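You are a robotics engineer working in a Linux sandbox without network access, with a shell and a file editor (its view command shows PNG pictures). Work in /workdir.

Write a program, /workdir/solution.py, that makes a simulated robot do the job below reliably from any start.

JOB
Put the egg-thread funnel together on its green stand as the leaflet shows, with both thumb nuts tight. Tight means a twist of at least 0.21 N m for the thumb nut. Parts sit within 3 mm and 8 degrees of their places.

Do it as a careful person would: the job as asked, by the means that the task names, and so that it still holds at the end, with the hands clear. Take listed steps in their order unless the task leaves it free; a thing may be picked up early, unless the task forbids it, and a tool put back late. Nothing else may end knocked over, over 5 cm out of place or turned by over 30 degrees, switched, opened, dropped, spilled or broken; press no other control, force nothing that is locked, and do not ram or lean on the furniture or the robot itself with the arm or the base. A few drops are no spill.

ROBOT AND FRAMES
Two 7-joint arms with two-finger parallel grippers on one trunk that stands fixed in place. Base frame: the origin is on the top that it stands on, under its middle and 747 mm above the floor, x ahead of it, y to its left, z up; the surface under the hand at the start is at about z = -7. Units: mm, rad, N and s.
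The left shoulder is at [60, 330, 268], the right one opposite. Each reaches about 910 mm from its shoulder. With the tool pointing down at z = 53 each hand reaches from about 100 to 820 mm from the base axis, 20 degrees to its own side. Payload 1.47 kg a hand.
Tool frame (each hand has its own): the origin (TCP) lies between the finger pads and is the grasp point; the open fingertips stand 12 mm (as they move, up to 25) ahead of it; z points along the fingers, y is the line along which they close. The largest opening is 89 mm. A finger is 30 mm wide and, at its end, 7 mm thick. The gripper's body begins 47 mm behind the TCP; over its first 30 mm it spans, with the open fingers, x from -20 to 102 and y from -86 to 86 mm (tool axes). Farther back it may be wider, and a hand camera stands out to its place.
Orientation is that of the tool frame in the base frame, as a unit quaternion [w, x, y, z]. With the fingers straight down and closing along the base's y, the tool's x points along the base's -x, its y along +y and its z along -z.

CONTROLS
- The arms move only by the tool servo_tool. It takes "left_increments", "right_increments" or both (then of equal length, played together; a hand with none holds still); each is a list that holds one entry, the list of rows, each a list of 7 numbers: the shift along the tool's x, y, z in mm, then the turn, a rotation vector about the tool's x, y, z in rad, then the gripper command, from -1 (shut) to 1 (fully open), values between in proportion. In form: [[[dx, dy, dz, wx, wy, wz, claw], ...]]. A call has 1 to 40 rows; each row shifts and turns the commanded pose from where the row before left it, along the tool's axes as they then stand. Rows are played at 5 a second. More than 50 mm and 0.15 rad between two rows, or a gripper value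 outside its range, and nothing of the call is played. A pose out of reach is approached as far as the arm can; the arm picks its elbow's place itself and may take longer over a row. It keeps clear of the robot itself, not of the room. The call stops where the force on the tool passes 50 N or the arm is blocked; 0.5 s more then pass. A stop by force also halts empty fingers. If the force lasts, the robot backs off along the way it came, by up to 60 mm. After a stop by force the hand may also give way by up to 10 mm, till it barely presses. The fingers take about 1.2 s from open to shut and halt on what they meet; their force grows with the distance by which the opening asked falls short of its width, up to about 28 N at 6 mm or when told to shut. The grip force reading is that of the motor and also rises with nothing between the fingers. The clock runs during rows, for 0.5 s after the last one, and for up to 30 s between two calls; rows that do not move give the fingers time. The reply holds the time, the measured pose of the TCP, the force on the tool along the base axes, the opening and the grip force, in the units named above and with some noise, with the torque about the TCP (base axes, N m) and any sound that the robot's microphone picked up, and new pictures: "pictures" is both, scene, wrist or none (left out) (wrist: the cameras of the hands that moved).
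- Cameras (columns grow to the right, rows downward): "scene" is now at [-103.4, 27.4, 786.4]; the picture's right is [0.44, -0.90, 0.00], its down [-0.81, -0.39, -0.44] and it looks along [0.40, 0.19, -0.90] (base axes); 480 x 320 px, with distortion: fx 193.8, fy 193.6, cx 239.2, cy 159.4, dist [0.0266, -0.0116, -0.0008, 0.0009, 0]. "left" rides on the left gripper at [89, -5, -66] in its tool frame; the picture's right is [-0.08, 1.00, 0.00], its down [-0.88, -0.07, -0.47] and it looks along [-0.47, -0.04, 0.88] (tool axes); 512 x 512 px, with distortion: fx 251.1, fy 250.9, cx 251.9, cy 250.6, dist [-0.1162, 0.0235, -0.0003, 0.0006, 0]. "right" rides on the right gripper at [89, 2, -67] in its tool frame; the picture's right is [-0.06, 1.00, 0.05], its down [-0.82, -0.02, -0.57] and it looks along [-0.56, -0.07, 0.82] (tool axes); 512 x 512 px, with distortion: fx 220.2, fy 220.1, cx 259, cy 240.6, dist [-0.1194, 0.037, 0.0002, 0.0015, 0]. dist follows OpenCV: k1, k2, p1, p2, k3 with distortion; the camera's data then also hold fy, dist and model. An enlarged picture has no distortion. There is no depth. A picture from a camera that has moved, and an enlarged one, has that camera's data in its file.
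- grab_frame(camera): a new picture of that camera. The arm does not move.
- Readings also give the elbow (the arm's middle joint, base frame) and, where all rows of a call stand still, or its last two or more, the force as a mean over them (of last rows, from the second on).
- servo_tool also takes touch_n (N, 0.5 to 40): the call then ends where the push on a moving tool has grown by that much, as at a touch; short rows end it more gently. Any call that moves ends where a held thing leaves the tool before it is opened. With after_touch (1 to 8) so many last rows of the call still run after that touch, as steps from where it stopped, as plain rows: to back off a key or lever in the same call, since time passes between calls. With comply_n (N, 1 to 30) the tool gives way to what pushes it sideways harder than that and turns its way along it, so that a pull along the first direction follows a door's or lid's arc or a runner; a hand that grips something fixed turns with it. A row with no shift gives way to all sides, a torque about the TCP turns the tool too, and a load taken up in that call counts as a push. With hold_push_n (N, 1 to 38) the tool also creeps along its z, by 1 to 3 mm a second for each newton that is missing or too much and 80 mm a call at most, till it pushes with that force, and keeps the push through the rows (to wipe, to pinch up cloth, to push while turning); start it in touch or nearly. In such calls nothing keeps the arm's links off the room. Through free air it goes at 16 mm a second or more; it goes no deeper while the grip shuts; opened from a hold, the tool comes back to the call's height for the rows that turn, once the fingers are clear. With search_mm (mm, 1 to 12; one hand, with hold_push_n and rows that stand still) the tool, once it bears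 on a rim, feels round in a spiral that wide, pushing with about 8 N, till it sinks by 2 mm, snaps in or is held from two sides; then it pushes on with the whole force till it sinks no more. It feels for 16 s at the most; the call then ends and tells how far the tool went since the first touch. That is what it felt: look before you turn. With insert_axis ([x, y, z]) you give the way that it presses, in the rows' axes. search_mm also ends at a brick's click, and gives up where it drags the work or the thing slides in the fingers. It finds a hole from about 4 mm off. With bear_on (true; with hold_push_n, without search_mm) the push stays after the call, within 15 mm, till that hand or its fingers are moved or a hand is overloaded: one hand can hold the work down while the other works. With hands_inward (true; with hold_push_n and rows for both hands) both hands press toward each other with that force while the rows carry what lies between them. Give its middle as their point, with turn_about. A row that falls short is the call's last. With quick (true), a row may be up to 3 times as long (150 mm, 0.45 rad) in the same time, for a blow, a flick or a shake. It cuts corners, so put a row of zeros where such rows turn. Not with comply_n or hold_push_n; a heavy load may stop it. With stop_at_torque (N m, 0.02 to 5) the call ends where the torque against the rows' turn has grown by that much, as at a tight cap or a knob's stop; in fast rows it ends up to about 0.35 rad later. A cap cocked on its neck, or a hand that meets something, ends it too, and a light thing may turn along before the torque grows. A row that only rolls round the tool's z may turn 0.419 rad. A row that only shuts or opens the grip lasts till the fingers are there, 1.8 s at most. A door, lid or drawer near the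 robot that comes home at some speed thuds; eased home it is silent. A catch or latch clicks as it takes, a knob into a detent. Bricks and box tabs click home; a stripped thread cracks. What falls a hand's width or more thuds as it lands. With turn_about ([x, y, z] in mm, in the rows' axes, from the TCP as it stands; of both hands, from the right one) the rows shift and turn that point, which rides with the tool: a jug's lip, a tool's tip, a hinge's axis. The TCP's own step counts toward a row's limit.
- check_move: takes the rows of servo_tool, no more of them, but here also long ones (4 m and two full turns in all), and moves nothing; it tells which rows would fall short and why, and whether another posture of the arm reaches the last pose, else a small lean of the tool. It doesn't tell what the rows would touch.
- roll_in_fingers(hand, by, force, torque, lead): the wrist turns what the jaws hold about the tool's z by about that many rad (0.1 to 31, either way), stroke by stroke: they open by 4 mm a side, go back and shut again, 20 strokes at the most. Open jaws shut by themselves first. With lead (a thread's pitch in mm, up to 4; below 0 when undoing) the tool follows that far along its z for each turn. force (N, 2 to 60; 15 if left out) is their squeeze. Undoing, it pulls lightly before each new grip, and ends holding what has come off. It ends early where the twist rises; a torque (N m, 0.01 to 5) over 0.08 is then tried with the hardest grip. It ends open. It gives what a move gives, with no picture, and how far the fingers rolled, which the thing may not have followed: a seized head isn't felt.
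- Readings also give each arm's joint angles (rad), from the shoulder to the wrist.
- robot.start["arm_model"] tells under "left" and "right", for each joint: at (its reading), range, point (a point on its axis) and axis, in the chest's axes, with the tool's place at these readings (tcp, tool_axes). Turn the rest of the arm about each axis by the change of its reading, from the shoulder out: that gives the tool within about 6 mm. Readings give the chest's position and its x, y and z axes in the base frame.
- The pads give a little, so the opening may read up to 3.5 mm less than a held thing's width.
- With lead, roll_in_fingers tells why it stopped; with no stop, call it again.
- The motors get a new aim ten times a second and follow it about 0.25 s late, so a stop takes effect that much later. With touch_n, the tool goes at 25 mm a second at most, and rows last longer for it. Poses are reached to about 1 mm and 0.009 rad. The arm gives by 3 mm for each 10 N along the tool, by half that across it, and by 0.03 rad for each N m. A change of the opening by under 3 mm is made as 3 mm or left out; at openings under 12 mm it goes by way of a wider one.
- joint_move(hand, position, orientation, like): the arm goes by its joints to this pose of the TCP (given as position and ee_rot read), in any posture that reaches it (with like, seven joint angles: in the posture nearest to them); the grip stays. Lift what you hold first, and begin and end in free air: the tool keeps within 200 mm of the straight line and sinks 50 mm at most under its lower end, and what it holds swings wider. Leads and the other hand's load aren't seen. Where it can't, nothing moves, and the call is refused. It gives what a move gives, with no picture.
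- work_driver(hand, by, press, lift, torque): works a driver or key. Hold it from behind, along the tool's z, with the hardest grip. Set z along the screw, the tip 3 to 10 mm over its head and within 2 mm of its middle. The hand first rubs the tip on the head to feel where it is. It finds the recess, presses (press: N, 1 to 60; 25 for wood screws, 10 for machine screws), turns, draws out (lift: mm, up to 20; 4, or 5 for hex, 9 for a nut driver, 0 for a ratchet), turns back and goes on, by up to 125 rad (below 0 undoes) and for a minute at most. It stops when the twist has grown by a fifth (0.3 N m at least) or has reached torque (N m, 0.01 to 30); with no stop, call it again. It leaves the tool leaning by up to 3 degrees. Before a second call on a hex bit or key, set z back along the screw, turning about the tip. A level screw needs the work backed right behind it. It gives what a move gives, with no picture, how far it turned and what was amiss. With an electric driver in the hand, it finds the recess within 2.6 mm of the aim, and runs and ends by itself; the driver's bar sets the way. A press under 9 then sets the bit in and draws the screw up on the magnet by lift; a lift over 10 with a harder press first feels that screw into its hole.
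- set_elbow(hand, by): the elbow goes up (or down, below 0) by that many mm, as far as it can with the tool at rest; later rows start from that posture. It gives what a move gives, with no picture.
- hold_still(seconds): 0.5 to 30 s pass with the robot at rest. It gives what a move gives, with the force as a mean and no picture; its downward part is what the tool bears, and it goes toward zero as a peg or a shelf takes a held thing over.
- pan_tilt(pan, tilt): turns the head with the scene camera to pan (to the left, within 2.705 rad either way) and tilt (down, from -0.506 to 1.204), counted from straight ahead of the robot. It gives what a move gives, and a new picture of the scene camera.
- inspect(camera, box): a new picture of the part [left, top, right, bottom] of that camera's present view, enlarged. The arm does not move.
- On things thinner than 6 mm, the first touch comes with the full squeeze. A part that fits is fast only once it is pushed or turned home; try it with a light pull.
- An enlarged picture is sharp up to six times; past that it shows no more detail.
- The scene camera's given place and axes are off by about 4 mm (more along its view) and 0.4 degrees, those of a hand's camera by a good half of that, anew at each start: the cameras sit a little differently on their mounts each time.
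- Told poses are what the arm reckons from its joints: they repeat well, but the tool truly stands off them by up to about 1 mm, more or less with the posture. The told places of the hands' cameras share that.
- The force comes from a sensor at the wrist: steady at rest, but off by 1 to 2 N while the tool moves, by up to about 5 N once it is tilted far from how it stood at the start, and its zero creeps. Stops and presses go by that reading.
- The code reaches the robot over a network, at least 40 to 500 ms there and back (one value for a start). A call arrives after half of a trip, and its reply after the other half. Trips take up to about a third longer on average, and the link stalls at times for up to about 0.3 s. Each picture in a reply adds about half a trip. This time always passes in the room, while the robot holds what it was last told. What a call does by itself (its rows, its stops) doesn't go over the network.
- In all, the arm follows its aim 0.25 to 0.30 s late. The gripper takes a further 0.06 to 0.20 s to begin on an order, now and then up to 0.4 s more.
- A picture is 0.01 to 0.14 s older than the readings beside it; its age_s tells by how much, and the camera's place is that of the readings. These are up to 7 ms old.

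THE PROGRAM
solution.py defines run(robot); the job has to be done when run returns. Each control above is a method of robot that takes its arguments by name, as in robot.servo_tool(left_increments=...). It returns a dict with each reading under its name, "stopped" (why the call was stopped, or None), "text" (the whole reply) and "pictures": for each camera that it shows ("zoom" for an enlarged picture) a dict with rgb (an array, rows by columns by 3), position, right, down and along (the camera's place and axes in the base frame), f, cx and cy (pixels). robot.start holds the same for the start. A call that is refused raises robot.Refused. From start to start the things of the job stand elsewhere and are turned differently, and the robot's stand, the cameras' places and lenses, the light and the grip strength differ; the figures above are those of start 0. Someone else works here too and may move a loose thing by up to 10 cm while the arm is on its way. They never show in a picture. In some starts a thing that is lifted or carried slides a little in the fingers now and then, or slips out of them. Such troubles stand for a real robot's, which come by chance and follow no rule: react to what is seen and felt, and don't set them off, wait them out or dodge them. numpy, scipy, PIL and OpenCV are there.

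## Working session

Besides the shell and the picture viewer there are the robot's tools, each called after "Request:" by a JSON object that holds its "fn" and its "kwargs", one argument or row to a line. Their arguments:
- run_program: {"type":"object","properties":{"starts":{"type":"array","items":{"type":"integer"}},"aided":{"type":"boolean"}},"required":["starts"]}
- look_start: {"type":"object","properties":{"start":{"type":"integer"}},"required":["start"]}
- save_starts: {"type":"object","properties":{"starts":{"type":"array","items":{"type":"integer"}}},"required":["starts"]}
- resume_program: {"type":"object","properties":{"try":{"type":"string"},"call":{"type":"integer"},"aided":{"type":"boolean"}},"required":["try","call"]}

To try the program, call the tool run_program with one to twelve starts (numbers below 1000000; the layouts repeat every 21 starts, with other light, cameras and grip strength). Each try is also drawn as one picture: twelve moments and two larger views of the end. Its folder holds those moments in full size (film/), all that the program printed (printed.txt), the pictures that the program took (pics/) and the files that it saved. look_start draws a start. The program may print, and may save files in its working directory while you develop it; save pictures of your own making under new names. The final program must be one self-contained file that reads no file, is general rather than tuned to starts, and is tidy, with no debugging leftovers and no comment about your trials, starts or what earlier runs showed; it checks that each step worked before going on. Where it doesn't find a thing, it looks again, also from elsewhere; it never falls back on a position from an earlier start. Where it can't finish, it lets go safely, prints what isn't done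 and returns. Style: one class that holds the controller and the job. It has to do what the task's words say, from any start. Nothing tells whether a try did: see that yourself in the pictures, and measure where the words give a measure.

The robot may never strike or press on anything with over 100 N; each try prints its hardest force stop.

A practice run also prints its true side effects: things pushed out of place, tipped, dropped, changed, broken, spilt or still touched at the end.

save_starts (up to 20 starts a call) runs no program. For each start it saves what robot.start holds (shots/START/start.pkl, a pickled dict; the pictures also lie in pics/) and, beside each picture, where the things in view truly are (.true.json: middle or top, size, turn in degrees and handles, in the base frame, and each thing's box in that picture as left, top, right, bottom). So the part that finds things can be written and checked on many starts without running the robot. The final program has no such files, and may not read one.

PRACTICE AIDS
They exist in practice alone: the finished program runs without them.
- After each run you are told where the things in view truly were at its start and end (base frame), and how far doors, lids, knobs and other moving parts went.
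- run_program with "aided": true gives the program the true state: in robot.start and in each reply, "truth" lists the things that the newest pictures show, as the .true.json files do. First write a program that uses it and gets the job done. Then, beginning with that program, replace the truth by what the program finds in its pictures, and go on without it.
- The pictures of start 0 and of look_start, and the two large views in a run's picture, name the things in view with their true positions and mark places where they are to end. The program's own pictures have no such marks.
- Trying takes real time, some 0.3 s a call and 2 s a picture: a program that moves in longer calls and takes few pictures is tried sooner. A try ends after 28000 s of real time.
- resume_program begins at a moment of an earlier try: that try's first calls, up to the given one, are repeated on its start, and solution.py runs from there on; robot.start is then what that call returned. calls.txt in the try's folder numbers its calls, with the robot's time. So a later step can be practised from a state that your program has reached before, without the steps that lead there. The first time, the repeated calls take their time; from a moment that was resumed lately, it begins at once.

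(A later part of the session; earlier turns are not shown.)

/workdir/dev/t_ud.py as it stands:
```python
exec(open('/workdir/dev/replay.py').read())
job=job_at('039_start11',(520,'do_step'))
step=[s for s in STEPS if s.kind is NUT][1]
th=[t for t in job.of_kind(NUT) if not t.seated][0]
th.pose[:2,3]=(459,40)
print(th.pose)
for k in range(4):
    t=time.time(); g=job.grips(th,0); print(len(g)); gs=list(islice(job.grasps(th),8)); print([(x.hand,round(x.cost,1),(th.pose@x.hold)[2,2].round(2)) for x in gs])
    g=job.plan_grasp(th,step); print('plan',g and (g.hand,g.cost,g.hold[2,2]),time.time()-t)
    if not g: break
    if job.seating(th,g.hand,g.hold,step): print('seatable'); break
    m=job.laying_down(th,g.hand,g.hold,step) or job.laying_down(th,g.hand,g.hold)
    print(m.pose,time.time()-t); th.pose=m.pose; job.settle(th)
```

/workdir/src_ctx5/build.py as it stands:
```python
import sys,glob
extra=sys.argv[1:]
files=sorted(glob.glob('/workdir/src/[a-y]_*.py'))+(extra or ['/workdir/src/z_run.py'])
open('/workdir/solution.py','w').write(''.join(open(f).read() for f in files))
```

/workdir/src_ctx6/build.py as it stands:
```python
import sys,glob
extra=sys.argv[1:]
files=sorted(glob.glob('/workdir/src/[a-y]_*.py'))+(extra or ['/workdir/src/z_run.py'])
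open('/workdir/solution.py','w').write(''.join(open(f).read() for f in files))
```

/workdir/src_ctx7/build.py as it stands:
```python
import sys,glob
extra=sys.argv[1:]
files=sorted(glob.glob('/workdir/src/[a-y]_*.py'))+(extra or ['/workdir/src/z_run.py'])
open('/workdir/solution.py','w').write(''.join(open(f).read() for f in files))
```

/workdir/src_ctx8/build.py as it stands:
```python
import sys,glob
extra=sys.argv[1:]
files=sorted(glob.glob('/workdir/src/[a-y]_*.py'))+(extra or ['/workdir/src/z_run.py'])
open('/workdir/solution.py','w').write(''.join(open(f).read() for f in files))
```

```bash
cd /workdir && export OMP_NUM_THREADS=1 OPENBLAS_NUM_THREADS=1 && python dev/t_ud.py | grep "plan\|seatable" ; timeout 500 python dev/t10.py 5 14 2>&1 | tail -32; python src/build.py dev/dbg.py
```

```text
plan ('left', np.float64(8.0480688846188), np.float64(0.4161468365471423)) 8.6784348487854
plan ('left', np.float64(3.946903815680266), np.float64(-0.9210609940028852)) 9.720254182815552
plan ('left', np.float64(4.885495165934046), np.float64(-1.0)) 4.734099626541138
seatable
5 pan:r p17>p17 c3.8 | pla:l p0>p-0 c7.8 | spo:l p41>p-39^15 c4.7 | spo:l p56>p-23^9 c6.6 | spo:l p17>p-62^16 c6.0 | spo:l p64>p-16^6 c5.5 | spo:l p48>p-31^12 c5.1 | gas:l p-0>p-0^9 c4.8 | fun:l p0>p-0 c0.7 | nut:l p0>p-0 c2.0 | nut:l p-0>p-0 c2.1 | sie:l p-0>p-0 c1.2 | lid:l p0>p-0 c0.8 19 s
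14 pan:r p17>p17 c5.0 | pla:l p0>p-0 c6.6 | spo:l p48>p-31^12 c4.5 | spo:l p56>p-23^10 c5.1 | spo:l p2>p-77^18 c6.5 | spo:l p41>p-39^15 c5.9 | spo:l p10>p-70^14 c5.6 | gas:l p-8>p-8^10 c5.6 | fun:l p-8>p-8 c1.6 | REGRASP[ 87. 196.](r p-0 2.1)nut:l p0>p-0 c7.6 | nut:l p-0>p0 c2.1 | sie:l p-0>p0 c2.6 | lid:l p-0>p0 c0.7 76 s
```

Request:
{"fn": "run_program", "kwargs": {
  "starts": [215,216,218,219,225,224],
  "aided": true
}}

```text
start 215: the program ran to its end; ended at 1042 s after 598 calls; force stops 0; side effects: none; picture: runs/044_start215/film.png
truly, at the start (base frame, mm): drip pan middle [352.0, -204.0, 4.0], turned 78.0 degrees; gasket middle [215.0, 526.0, 11.0], turned 91.0 degrees; copper funnel middle [409.0, 485.0, 21.0], turned -78.0 degrees; brass spout middle [376.0, 251.0, -3.0], turned 117.0 degrees; brass spout middle [527.0, -64.0, -3.0], turned -47.0 degrees; brass spout middle [138.0, 133.0, -3.0], turned -54.0 degrees; brass spout middle [375.0, 209.0, -3.0], turned 89.0 degrees; brass spout middle [536.0, 22.0, -3.0], turned -142.0 degrees; yolk sieve middle [405.0, 30.0, 9.0], turned -66.0 degrees; funnel lid middle [334.0, -5.0, 7.0], turned 105.0 degrees; thumb nut middle [127.0, -38.0, 1.0], turned -134.0 degrees; thumb nut middle [419.0, 161.0, 1.0], turned -73.0 degrees; leaflet middle [630.0, 312.0, 124.0], turned -83.0 degrees; plate rest middle [173.0, 524.0, 0.0], turned -84.0 degrees; funnel stand middle [263.0, 229.0, 50.0], turned -86.0 degrees; spout rack middle [248.0, -38.0, 9.0], turned -86.0 degrees
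truly, at the end (base frame, mm): drip pan middle [262.0, 229.0, 18.0], turned 94.0 degrees; spout plate middle [264.0, 229.0, 90.0], turned -86.0 degrees; gasket middle [264.0, 229.0, 96.0], turned -86.0 degrees; copper funnel middle [263.0, 230.0, 128.0], turned -86.0 degrees; yolk sieve middle [263.0, 230.0, 151.0], turned -85.0 degrees; funnel lid middle [263.0, 230.0, 178.0], turned 95.0 degrees; thumb nut middle [255.0, 334.0, 111.0], turned -41.0 degrees; thumb nut middle [271.0, 123.0, 111.0], turned 163.0 degrees; plate rest middle [173.0, 525.0, 0.0], turned -84.0 degrees
Trying again: the spout has slid in the fingers.
Trying again: the spout has slid in the fingers.
The funnel is together.
calls 598 clock 1041.8

start 216: the program ran to its end; ended at 1072 s after 649 calls; force stops 0; side effects: none; picture: runs/044_start216/film.png
truly, at the start (base frame, mm): drip pan middle [423.0, -44.0, 7.0], turned -166.0 degrees; spout plate middle [221.0, 320.0, 16.0], turned -96.0 degrees; gasket middle [295.0, 306.0, 14.0], turned -95.0 degrees; copper funnel middle [509.0, 238.0, 24.0], turned -21.0 degrees; brass spout middle [304.0, -546.0, 0.0], turned 71.0 degrees; brass spout middle [-2.0, -234.0, 0.0], turned 158.0 degrees; brass spout middle [273.0, -216.0, 0.0], turned 86.0 degrees; brass spout middle [103.0, 19.0, 0.0], turned 63.0 degrees; brass spout middle [9.0, -92.0, 0.0], turned 62.0 degrees; yolk sieve middle [505.0, -385.0, 12.0], turned 152.0 degrees; funnel lid middle [363.0, -261.0, 10.0], turned 74.0 degrees; thumb nut middle [443.0, -279.0, 4.0], turned -27.0 degrees; thumb nut middle [231.0, -453.0, 4.0], turned -147.0 degrees; leaflet middle [629.0, -82.0, 127.0], turned -100.0 degrees; funnel stand middle [272.0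, -14.0, 54.0], turned -98.0 degrees; spout rack middle [216.0, -295.0, 12.0], turned -55.0 degrees
truly, at the end (base frame, mm): drip pan middle [271.0, -14.0, 21.0], turned 82.0 degrees; spout plate middle [272.0, -14.0, 93.0], turned -98.0 degrees; gasket middle [271.0, -14.0, 99.0], turned -98.0 degrees; copper funnel middle [270.0, -15.0, 131.0], turned -98.0 degrees; brass spout middle [278.0, 31.0, 88.0], turned -27.0 degrees; brass spout middle [272.0, -15.0, 88.0], turned -155.0 degrees; brass spout middle [275.0, 9.0, 88.0], turned -130.0 degrees; brass spout middle [265.0, -60.0, 88.0], turned -83.0 degrees; brass spout middle [270.0, -38.0, 88.0], turned -149.0 degrees; yolk sieve middle [271.0, -15.0, 154.0], turned -98.0 degrees; funnel lid middle [270.0, -14.0, 181.0], turned 82.0 degrees; thumb nut middle [257.0, -119.0, 114.0], turned -141.0 degrees; thumb nut middle [286.0, 91.0, 114.0], turned -138.0 degrees
Trying again: the right hand fell short.
Trying again: the right hand fell short.
Trying again: the right hand fell short.
The funnel is together.
calls 649 clock 1072.3

start 218: the program ran to its end; ended at 1220 s after 680 calls; force stops 0; side effects: none; picture: runs/044_start218/film.png
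truly, at the start (base frame, mm): drip pan middle [300.0, -143.0, 5.0], turned -100.0 degrees; spout plate middle [209.0, 476.0, 14.0], turned -138.0 degrees; gasket middle [277.0, 413.0, 12.0], turned -140.0 degrees; copper funnel middle [481.0, 422.0, 22.0], turned -103.0 degrees; brass spout middle [473.0, 155.0, -3.0], turned 46.0 degrees; brass spout middle [402.0, -227.0, -3.0], turned -170.0 degrees; brass spout middle [57.0, -227.0, -3.0], turned -108.0 degrees; brass spout middle [135.0, -50.0, -3.0], turned 80.0 degrees; brass spout middle [494.0, -5.0, -3.0], turned -135.0 degrees; yolk sieve middle [397.0, -67.0, 10.0], turned -81.0 degrees; funnel lid middle [423.0, -368.0, 8.0], turned 1.0 degrees; thumb nut middle [517.0, -222.0, 2.0], turned 31.0 degrees; thumb nut middle [463.0, -166.0, 2.0], turned 153.0 degrees; spout rack middle [211.0, -151.0, 18.0], turned -100.0 degrees; funnel stand middle [292.0, 104.0, 51.0], turned -100.0 degrees; leaflet middle [655.0, 51.0, 124.0], turned -103.0 degrees
truly, at the end (base frame, mm): drip pan middle [292.0, 105.0, 19.0], turned 80.0 degrees; spout plate middle [292.0, 104.0, 90.0], turned -100.0 degrees; gasket middle [292.0, 104.0, 96.0], turned -100.0 degrees; copper funnel middle [292.0, 104.0, 128.0], turned 80.0 degrees; brass spout middle [288.0, 81.0, 85.0], turned -69.0 degrees; brass spout middle [292.0, 104.0, 85.0], turned -70.0 degrees; brass spout middle [300.0, 149.0, 85.0], turned -51.0 degrees; brass spout middle [284.0, 58.0, 85.0], turned -120.0 degrees; brass spout middle [296.0, 126.0, 85.0], turned -87.0 degrees; yolk sieve middle [293.0, 104.0, 151.0], turned 80.0 degrees; funnel lid middle [292.0, 105.0, 178.0], turned -100.0 degrees; thumb nut middle [310.0, 208.0, 111.0], turned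 165.0 degrees; thumb nut middle [273.0, 0.0, 111.0], turned -76.0 degrees
Trying again: the left arm refuses its way.
Trying again: the funnel isn't where it was.
The funnel is together.
calls 677 clock 1220.3

start 219: the program ran to its end; ended at 1428 s after 786 calls; force stops 0; side effects: none; picture: runs/044_start219/film.png
truly, at the start (base frame, mm): drip pan middle [228.0, -340.0, 8.0], turned 100.0 degrees; spout plate middle [207.0, 518.0, 17.0], turned 66.0 degrees; gasket middle [302.0, 498.0, 15.0], turned 81.0 degrees; copper funnel middle [451.0, 388.0, 25.0], turned 71.0 degrees; brass spout middle [163.0, 171.0, 1.0], turned -36.0 degrees; brass spout middle [452.0, -185.0, 1.0], turned -108.0 degrees; brass spout middle [113.0, -92.0, 1.0], turned -27.0 degrees; brass spout middle [418.0, -234.0, 1.0], turned -7.0 degrees; brass spout middle [342.0, -157.0, 1.0], turned -70.0 degrees; yolk sieve middle [400.0, -53.0, 13.0], turned -54.0 degrees; funnel lid middle [444.0, 162.0, 11.0], turned 115.0 degrees; thumb nut middle [95.0, -189.0, 5.0], turned -25.0 degrees; thumb nut middle [508.0, -97.0, 5.0], turned -11.0 degrees; spout rack middle [258.0, -90.0, 13.0], turned -87.0 degrees; funnel stand middle [298.0, 203.0, 54.0], turned -94.0 degrees; leaflet middle [667.0, 162.0, 128.0], turned -100.0 degrees
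truly, at the end (base frame, mm): drip pan middle [297.0, 203.0, 22.0], turned 86.0 degrees; spout plate middle [298.0, 202.0, 94.0], turned -94.0 degrees; gasket middle [297.0, 202.0, 100.0], turned -94.0 degrees; copper funnel middle [298.0, 203.0, 132.0], turned -94.0 degrees; yolk sieve middle [298.0, 203.0, 155.0], turned 86.0 degrees; funnel lid middle [298.0, 203.0, 182.0], turned 86.0 degrees; thumb nut middle [291.0, 97.0, 115.0], turned -47.0 degrees; thumb nut middle [305.0, 309.0, 115.0], turned 5.0 degrees
Trying again: the left hand fell short.
Trying again: the drip pan has slid in the fingers.
Trying again: the drip pan has slid in the fingers.
Trying again: the spout has slid in the fingers.
Trying again: the left hand was stopped: stopped in row 1 (left hand): the held thing left the tool; the commanded pose is now the measured one.
Trying again: the spout isn't in the fingers.
Trying again: the right hand was stopped: stopped in row 5 (right hand): the held thing left the tool; the commanded pose is now the measured one.
Trying again: the spout isn't in the fingers.
Trying again: the left arm was stopped: stopped (left hand): the held thing left the tool; the commanded pose is now the measured one.
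Trying again: the funnel isn't in the fingers.
Trying again: the funnel doesn't show well in the fingers.
Trying again: the left arm was stopped: stopped (left hand): the held thing left the tool; the commanded pose is now the measured one.
Trying again: the funnel isn't in the fingers.
Trying again: the thumb nut isn't where it was.
The funnel is together.
calls 785 clock 1427.6

start 225: the program ran to its end; ended at 1489 s after 819 calls; force stops 0; side effects: none; picture: runs/044_start225/film.png
truly, at the start (base frame, mm): drip pan middle [380.0, -6.0, 3.0], turned -105.0 degrees; spout plate middle [215.0, 556.0, 12.0], turned 56.0 degrees; gasket middle [272.0, 484.0, 10.0], turned 60.0 degrees; copper funnel middle [525.0, 486.0, 20.0], turned 100.0 degrees; brass spout middle [42.0, -156.0, -4.0], turned -42.0 degrees; brass spout middle [110.0, -128.0, -4.0], turned -135.0 degrees; brass spout middle [151.0, 211.0, -4.0], turned 171.0 degrees; brass spout middle [485.0, -9.0, -4.0], turned -170.0 degrees; brass spout middle [151.0, -3.0, -4.0], turned 99.0 degrees; yolk sieve middle [486.0, -115.0, 8.0], turned -162.0 degrees; funnel lid middle [425.0, 175.0, 6.0], turned -131.0 degrees; thumb nut middle [315.0, -274.0, 0.0], turned -167.0 degrees; thumb nut middle [394.0, -230.0, 0.0], turned 100.0 degrees; funnel stand middle [288.0, 170.0, 50.0], turned -96.0 degrees; spout rack middle [249.0, -131.0, 8.0], turned -104.0 degrees; leaflet middle [655.0, 142.0, 123.0], turned -101.0 degrees
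truly, at the end (base frame, mm): drip pan middle [287.0, 171.0, 17.0], turned -96.0 degrees; spout plate middle [287.0, 171.0, 89.0], turned -96.0 degrees; gasket middle [287.0, 170.0, 95.0], turned -96.0 degrees; copper funnel middle [287.0, 171.0, 127.0], turned 84.0 degrees; brass spout middle [285.0, 148.0, 84.0], turned -67.0 degrees; yolk sieve middle [288.0, 171.0, 150.0], turned -96.0 degrees; funnel lid middle [289.0, 171.0, 177.0], turned -96.0 degrees; thumb nut middle [299.0, 276.0, 110.0], turned -149.0 degrees; thumb nut middle [276.0, 65.0, 110.0], turned 145.0 degrees
Trying again: the left hand was stopped: stopped in row 3 (left hand): the held thing left the tool; the commanded pose is now the measured one.
Trying again: the gasket isn't in the fingers.
Trying again: the thumb nut didn't get tight.
Trying again: the thumb nut isn't where it was.
The funnel is together.
calls 818 clock 1489.4

start 224: the program ran to its end; ended at 1164 s after 700 calls; force stops 0; side effects: none; picture: runs/044_start224/film.png
truly, at the start (base frame, mm): drip pan middle [306.0, 98.0, 10.0], turned -80.0 degrees; spout plate middle [-7.0, 643.0, 19.0], turned 79.0 degrees; gasket middle [98.0, 598.0, 17.0], turned 70.0 degrees; copper funnel middle [291.0, 597.0, 27.0], turned 111.0 degrees; brass spout middle [330.0, -113.0, 3.0], turned 135.0 degrees; brass spout middle [175.0, -44.0, 3.0], turned -179.0 degrees; brass spout middle [319.0, 328.0, 3.0], turned 67.0 degrees; brass spout middle [521.0, -12.0, 3.0], turned -121.0 degrees; brass spout middle [401.0, 17.0, 3.0], turned -80.0 degrees; yolk sieve middle [168.0, -187.0, 15.0], turned -40.0 degrees; funnel lid middle [419.0, 152.0, 13.0], turned -90.0 degrees; thumb nut middle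 [375.0, -39.0, 7.0], turned 81.0 degrees; thumb nut middle [87.0, 196.0, 7.0], turned 25.0 degrees; spout rack middle [222.0, 39.0, 15.0], turned -76.0 degrees; leaflet middle [550.0, 374.0, 130.0], turned -77.0 degrees; funnel stand middle [204.0, 309.0, 56.0], turned -72.0 degrees
truly, at the end (base frame, mm): drip pan middle [204.0, 309.0, 24.0], turned 108.0 degrees; spout plate middle [205.0, 309.0, 96.0], turned -72.0 degrees; gasket middle [204.0, 309.0, 102.0], turned -72.0 degrees; copper funnel middle [204.0, 308.0, 134.0], turned -72.0 degrees; yolk sieve middle [204.0, 308.0, 157.0], turned -72.0 degrees; funnel lid middle [204.0, 308.0, 184.0], turned 108.0 degrees; thumb nut middle [172.0, 410.0, 117.0], turned 150.0 degrees; thumb nut middle [237.0, 208.0, 117.0], turned -158.0 degrees; plate rest middle [55.0, 615.0, 6.0], turned -107.0 degrees
The funnel is together.
calls 699 clock 1163.6
```

```bash
cd /workdir; T='/tighten/{gsub(/\]/,"",$5); printf "%s ",$5; next} {print}'; awk '/do_step thumb nut/{p=1} /do_step sieve/{p=0} p' runs/044_start225/log.txt | cut -c1-170 | awk "$T" | head -60; grep -h "SHORT\|SOUND" runs/044*/log.txt | cut -c1-220; for f in runs/044*/log.txt; do awk '/tighten/{gsub(/\]/,"",$5); printf "%s ",$5; p=1; next} p{print ""; p=0}' $f; done
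```

```text
360 do_step thumb nut t 551
360 pick thumb nut [ 315.1 -274.8    0.9] left p-0 c3.2 w46 t 551
364   fit sight thumb nut sup 0.60 moved [-0.1  0.7  0.2] [ 0. -0. -0.] err [ 0.  -0.1  1.1] tilt 0.0/0
364   fit sight thumb nut sup 0.64 moved [ 0.6 -0.2  1.2] [-2.  -1.5 -0. ] err [ 0.6 -0.3  2.3] tilt 2.5/0
366   fit sight thumb nut sup 0.66 moved [ 0.  -0.2  0.3] [ 0.  0. -0.] err [ 0.  -0.2  1.4] tilt 0.0/0
366   fit sight thumb nut sup 0.68 moved [ 0.9 -0.2  1.1] [-1.1 -0.7  0. ] err [ 0.9 -0.5  2.5] tilt 1.3/0
371 do_step thumb nut t 570
371 seat thumb nut p-0 ^0 t 570
380   fit sight_host stand sup 0.70 moved [-0.9 -1.   0.1] [-0.   0.  -0.2] err [-1.  -0.6 -0. ] tilt 0.0/0
381   fit sight_load thumb nut sup 0.74 moved [ 0.4 -1.2 -0. ] [ 0.1  0.3 -0. ] err [ 0.8 -0.3  1.5] tilt 0.4/0
383   lower left 9.2 False [1.1, -0.1, 1.0] [0.0, 0.11, 0.0]
385   roll [ 1 True [298.9 276.1 139.4] [ 0.8 -0.8 -0.6  2.9 -0.5  1.  -1.3] [1.9, -0.2, -3.0] [0.02, 0.18, 0.0]
417   roll [ 9 True [298.8 276.1 135.4] [ 0.7 -0.8 -0.6  2.9 -0.5  1.  -1.3] [2.1, -1.2, 0.4] [0.0, 0.25, -0.03]
441   STOP servo_tool stopped in row 11 (left hand): the torque grew by the amount asked; the commanded pose is now the measured one
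441   roll [ 15 False [298.6 276.5 133.9] [ 0.5 -0.7 -0.3  2.9 -0.2  0.9 -0.3] [1.3, 1.2, 0.2] [-0.05, 0.17, -0.01]
0.08 0.23 0.27 0.29 0.32 0.35 0.34 0.3 0.34 0.5 0.41 0.5 0.55 457 let_go w 29.5 f 27.8 z 109.5 t 772
460   fit sight_host stand sup 0.73 moved [-0.4  0.6  0. ] [-0.   0.   0.1] err [-0.5 -1.   0. ] tilt 0.0/0
461   fit check_seat thumb nut sup 0.71 moved [0.8 0.2 0.6] [-0.3 -0.5 -0. ] err [ 0.1 -0.4  1.6] tilt 0.6/0
461 do_step thumb nut t 775
461 pick thumb nut [ 394.1 -230.7    1. ] right p0 c1.1 w46 t 775
467   fit sight thumb nut sup 0.65 moved [-0.4  1.   0.2] [-0. -0.  0.] err [-0.3  0.3  1.1] tilt 0.0/0
467   fit sight thumb nut sup 0.68 moved [-0.2 -0.5  1. ] [-3.1  0.2  0. ] err [-0.5 -0.2  2.1] tilt 3.1/0
469   fit sight thumb nut sup 0.67 moved [-0.2  0.5  0.4] [ 0. -0.  0.] err [-0.5  0.8  1.5] tilt 0.0/0
469   fit sight thumb nut sup 0.70 moved [-0.4 -0.8  1. ] [-1.  -0.5 -0. ] err [-0.9 -0.   2.5] tilt 1.1/0
474 do_step thumb nut t 800
474 seat thumb nut p-0 ^4 t 800
484   fit sight_host stand sup 0.78 moved [1.5 0.6 0.1] [ 0.  -0.   0.1] err [ 1.1 -0.4  0.2] tilt 0.0/0
485   fit sight_load thumb nut sup 0.74 moved [-0.7  0.   1. ] [-0.2  0.4  0. ] err [-0.8  1.   2.6] tilt 0.6/0
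487   lower left 5.6 False [-0.1, -0.8, 0.8] [0.04, -0.08, 0.0]
489   roll [ 1 True [277.8  64.7 142.2] [ 1.   0.   0.   2.3 -0.   0.8  0.6] [-0.2, -1.8, 3.2] [0.04, -0.05, 0.0]
490   SOUND heard: thud
492 let_go w 0.0 f 22.5 z 120.5 t 830
494   ERROR the thumb nut didn't get tight
494 do_step thumb nut t 833
494 pick thumb nut [276.7  65.  121.4] left p0 c1.8 w46 t 833
502   fit sight thumb nut sup 0.31 moved [-10.4  -8.1  -3.3] [-0.   0.  -0.1] err [ -32.7 -219.1    8.1] tilt 0.3/0
502   ERROR the thumb nut isn't where it was
502 do_step thumb nut t 854
503 find_again thumb nut t 855
519   fit find_again thumb nut sup 0.52 moved [ 1.6 -2.4 -1.4] [  62.8 -167.9    1.2] err [ -41.8 -326.5 -110.2] tilt 1.1/0
519   fit find_again thumb nut sup 0.48 moved [-0.5  2.1  4.4] [  45.3   47.  -133. ] err [ -42.3 -324.5 -105.8] tilt 51.0/0
519   adopt [('0.19', [257.0, -48.0, 4.0], False)] []
521   fit find_again thumb nut sup 0.57 moved [-2.3 -0.2  0.1] [-0.  -0.1 -0. ] err [ -19.9 -331.1 -109. ] tilt 179.9/0
521   fit find_again thumb nut sup 0.43 moved [-3.   8.3  5.4] [-102.    -7.3  -19.1] err [ -23.  -322.8 -103.6] tilt 78.4/0
521   adopt [('0.46', [276.0, -47.0, 6.0], False)] []
529   fit find_again thumb nut sup 0.17 moved [  7.9   1.  -11.7] [26.9 80.4 25.7] err [  49.1 -126.3   -3.3] tilt 2.3/90
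529   fit find_again thumb nut sup 0.27 moved [-1.6 -3.3  0.5] [-86.3 -40.8 -99.6] err [  47.5 -129.6   -2.8] tilt 81.5/90
529   adopt [('-0.18', [430.0, 165.0, 2.0], False)] []
535   fit find_again thumb nut sup 0.16 moved [2.1 2.1 0.3] [ 0.7 -0.2 -0. ] err [ 69.3 -76.8  -5.4] tilt 0.8/90
535   fit find_again thumb nut sup 0.26 moved [1.5 3.4 3.1] [  91.7   42.2 -101.9] err [ 70.8 -73.4  -2.3] tilt 83.7/90
535   adopt [('-0.31', [453.0, 222.0, 3.0], False)] []
542   fit find_again thumb nut sup 0.21 moved [ 1.3 -1.7  0.4] [3.7 1.8 7.4] err [  17.1 -230.5 -106.3] tilt 54.9/0
542   fit find_again thumb nut sup 0.28 moved [ 4.   0.5 -0.9] [  2.  -10.2 -87.3] err [  21.1 -230.1 -107.2] tilt 63.2/0
542   adopt [('-0.19', [320.0, 46.0, 3.0], False)] []
597   fit find_again thumb nut sup 0.49 moved [ 1.2 -2.2 -3. ] [-75.4  45.9 -65.5] err [ 1.3 -0.  -2.2] tilt 6.2/90
597   fit find_again thumb nut sup 0.60 moved [ 1.9 -2.3  1.5] [-28.4 -84.5 -60.1] err [ 3.2 -2.3 -0.7] tilt 87.7/90
597   adopt [('1.43', [385.0, 293.0, 4.0], True)] ['err [ 3.2 -2.3 -0.7] tilt 87.7/90']
597 pick thumb nut [385.2 292.7   6.6] left p40 c4.9 w46 t 1053
601   fit sight thumb nut sup 0.72 moved [-2.3  1.3 -0.4] [-3.9 -3.1 -0.4] err [ 0.9 -1.   1.2] tilt 90.9/90
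601   fit sight thumb nut sup 0.72 moved [ 1.9 -2.3  4.9] [-97.6  46.7  95.7] err [ 0.9 -1.   1.4] tilt 91.0/90
123   SHORT right hand out of reach, approached as far as the arm can: row 4 (row 4: the arm would meet the robot's body; short by 3.0 mm and 0.0 rad)
133   SHORT right hand out of reach, approached as far as the arm can: row 5 (row 5: the arm would meet the robot's body; short by 3.0 mm and 0.0 rad)
144   SHORT right hand out of reach, approached as far as the arm can: row 4 (row 4: the arm would meet the robot's body; short by 3.0 mm and 0.0 rad)
93   SHORT left hand out of reach, approached as far as the arm can: row 5 (row 5: the arm would meet the robot's body; short by 3.0 mm and 0.0 rad)
490   SOUND heard: thud
0.3 0.36 0.28 0.35 0.35 0.31 0.34 0.29 0.25 0.22 0.24 0.23 0.17 0.18 
0.23 0.26 0.31 0.27 0.36 0.39 0.45 0.46 0.47 0.55 0.52 
0.35 0.38 0.27 0.33 0.3 0.25 0.2 0.19 0.17 0.1 0.1 0.27 0.29 0.38 
0.35 0.43 0.53 0.5 
0.17 0.28 0.2 0.23 0.38 0.36 0.22 0.31 0.4 0.46 0.45 0.51 0.44 0.42 
0.22 0.17 0.15 0.12 0.08 0.18 0.26 0.22 0.31 0.34 0.37 0.43 0.42 0.39 
0.43 0.38 0.39 0.37 0.31 0.31 0.28 0.23 0.2 0.15 0.14 0.09 0.1 0.2 
0.45 0.52 0.41 0.43 0.37 0.3 0.22 0.27 0.25 0.22 0.18 0.16 0.12 0.07 
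0.38 0.45 0.54 0.42 0.39 0.36 0.33 0.29 0.28 0.24 0.19 0.17 0.15 0.07 
0.17 0.22 0.21 0.28 0.28 0.33 0.3 0.4 0.42 0.39 0.41 0.47 0.11 0.33 
0.12 0.1 0.09 0.26 0.09 0.24 0.21 0.46 0.3 0.54 0.59 
0.18 0.15 0.29 0.37 0.36 0.44 0.47 0.53 0.55 
0.25 0.28 0.16 0.25 0.32 0.28 0.17 0.22 0.21 0.15 0.2 0.17 0.31 0.33 
0.24 0.3 0.38 0.46 0.48 0.53 0.41 0.08 0.31 0.36 0.29 0.26 0.19 0.19 
0.27 0.23 0.22 0.14 0.25 0.21 0.16 0.14 0.0 0.32 0.19 0.28 0.25 0.29 
0.34 0.35 0.34 0.28 0.28 0.24 0.26 0.23 0.23 0.24 0.21 0.23 0.22 0.21 
0.35 0.33 0.32 0.3 0.28 0.27 0.29 0.28 0.26 0.24 0.22 0.2 0.2 0.24 
0.34 0.32 0.34 0.35 0.31 0.33 0.08 0.29 0.27 0.26 0.24 0.25 0.22 0.21 
0.34 0.3 0.34 0.28 0.33 0.35 0.28 0.24 0.28 0.27 0.23 0.22 0.24 0.18 
0.08 0.23 0.27 0.29 0.32 0.35 0.34 0.3 0.34 0.5 0.41 0.5 0.55 
0.27 0.11 0.14 0.36 0.25 0.22 0.25 0.13 0.24 0.14 0.13 0.25 0.27 0.3 
0.22 0.35 0.28 0.33 0.41 0.41 0.54 0.43 0.43 0.38 0.31 0.36 0.31 0.24 
```

```bash
cd /workdir && awk '/do_step funnel/{p=1} /do_step thumb/{p=0} p' runs/044_start219/log.txt | cut -c1-170; grep -B5 -A1 "SHORT" runs/044_start216/log.txt | cut -c1-130 | grep -v SHORT
```

```text
401 do_step funnel t 654
401 pick funnel [451.  388.   25.3] left p0 c0.7 w61 t 654
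404   fit sight funnel sup 0.74 moved [-0.4  0.  -0. ] [ 0.  -0.   0.1] err [-0.4  0.1  0.3] tilt 0.0/0
406   fit sight funnel sup 0.74 moved [ 0.1 -0.2  0. ] [-0.  0. -0.] err [-0.3 -0.1  0.3] tilt 0.0/0
411 do_step funnel t 669
411 seat funnel p-0 ^0 t 669
412   STOP joint_move stopped (left hand): the held thing left the tool; the commanded pose is now the measured one
412   ERROR the left arm was stopped: stopped (left hand): the held thing left the tool; the commanded pose is now the measured one
412 do_step funnel t 671
413   ERROR the funnel isn't in the fingers
413 do_step funnel t 672
413 find_again funnel t 672
427   fit find_again funnel sup 0.72 moved [ 0.3 -0.5 -0.2] [ 0.  -0.4  0.1] err [ 0.4 -1.1  0.2] tilt 0.2/0
427   adopt [('1.38', [430.0, 341.0, 25.0], True)] ['err [ 0.4 -1.1  0.2] tilt 0.2/0']
427 pick funnel [430.5 340.9  25.3] left p-0 c1.2 w61 t 698
430   fit sight funnel sup 0.76 moved [-0.   0.7 -0.1] [ 0.  -0.  -0.1] err [ 0.5 -0.4  0.2] tilt 0.0/0
432   fit sight funnel sup 0.72 moved [-0.2 -0.3  0.2] [0.  0.  0.1] err [ 0.3 -0.7  0.4] tilt 0.0/0
437 do_step funnel t 713
437 seat funnel p-0 ^0 t 713
445   fit sight_host stand sup 0.55 moved [ 0.1 -0.4  0. ] [ 0.  0. -0.] err [0.1 0.  0.5] tilt 0.0/0
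446   fit sight_load funnel sup 0.49 moved [  0.6   0.2 -13.8] [-1.2  1.1 -0.1] err [1.  0.  4.9] tilt 1.8/0
446   ERROR the funnel doesn't show well in the fingers
446 do_step funnel t 723
446 lay_down left t 723
448   STOP joint_move stopped (left hand): the held thing left the tool; the commanded pose is now the measured one
448   ERROR the left arm was stopped: stopped (left hand): the held thing left the tool; the commanded pose is now the measured one
448 do_step funnel t 729
449   ERROR the funnel isn't in the fingers
449 do_step funnel t 731
449 find_again funnel t 731
463   fit find_again funnel sup 0.75 moved [-0.6 -0.   1.2] [-0.3  0.1  0.1] err [-1.1 -1.   1.4] tilt 0.3/0
463   adopt [('1.44', [403.0, -251.0, 26.0], True)] ['err [-1.1 -1.   1.4] tilt 0.3/0']
463 pick funnel [ 402.9 -251.1   25.3] right p-0 c2.8 w61 t 754
469   fit sight funnel sup 0.74 moved [0.6 0.4 0. ] [ 0.   0.  -0.1] err [-0.5 -0.8  0.4] tilt 0.0/0
471   fit sight funnel sup 0.70 moved [-0.1  0.3  0.1] [0.  0.  0.1] err [-0.7 -0.5  0.5] tilt 0.0/0
476 do_step funnel t 774
476 seat funnel p-0 ^0 t 774
484   fit sight_host stand sup 0.51 moved [-0.1 -0.2  0. ] [ 0.  -0.   0.1] err [ 0.  -0.1  0.5] tilt 0.0/0
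485   fit sight_load funnel sup 0.69 moved [-0.1 -0.3  0.4] [ 0.2  0.1 -0. ] err [ 0.1 -0.4  0. ] tilt 0.2/0
487   lower left 1.6 False [0.6, -1.1, -2.2] [0.15, 0.13, 0.01]
487 let_go w 44.8 f 27.4 z 107.3 t 790
490   fit sight_host stand sup 0.76 moved [ 0.2 -0.1 -0.1] [ 0.   0.  -0.1] err [ 0.3 -0.2  0.4] tilt 0.0/0
491   fit check_seat funnel sup 0.60 moved [-0.1  0.4 -0.6] [0.5 0.1 0.1] err [ 0.2  0.2 -0.2] tilt 0.5/0
113   fit check_seat drip pan sup 0.61 moved [ 0.2 -0.2  0.8] [-0.3  0.   0. ] err [ 0.3 -0.6  2.5] tilt 0.3/0
113 do_step spout plate t 207
113 pick spout plate [221.  319.2  16.8] right p-0 c5.6 w72 t 207
119   fit sight spout plate sup 0.79 moved [-0.7  1.   0.3] [-0.  0.  0.] err [-0.7  0.2  1.1] tilt 0.0/0
121   fit sight spout plate sup 0.83 moved [ 0.6 -0.   0.4] [-0.  0. -0.] err [-0.1  0.2  1.4] tilt 0.0/0
123   ERROR the right hand fell short
123 do_step spout plate t 223
124 pick spout plate [220.9 320.2  17.4] right p0 c7.4 w72 t 224
129   fit sight spout plate sup 0.79 moved [ 0.2 -0.6 -0.1] [-0.   0.  -0.1] err [ 0.1 -0.4  1.3] tilt 0.0/0
131   fit sight spout plate sup 0.80 moved [ 0.4 -0.  -0. ] [-0.  0.  0.] err [ 0.5 -0.4  1.3] tilt 0.0/0
133   ERROR the right hand fell short
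133 do_step spout plate t 236
134 pick spout plate [221.5 319.6  17.3] right p17 c8.1 w72 t 238
140   fit sight spout plate sup 0.79 moved [-0.7  0.6  0.2] [-0.  0. -0.] err [-0.2  0.2  1.5] tilt 0.0/0
142   fit sight spout plate sup 0.75 moved [-0.1 -0.1  0. ] [-0.  0.  0.] err [-0.3  0.1  1.6] tilt 0.0/0
144   ERROR the right hand fell short
```

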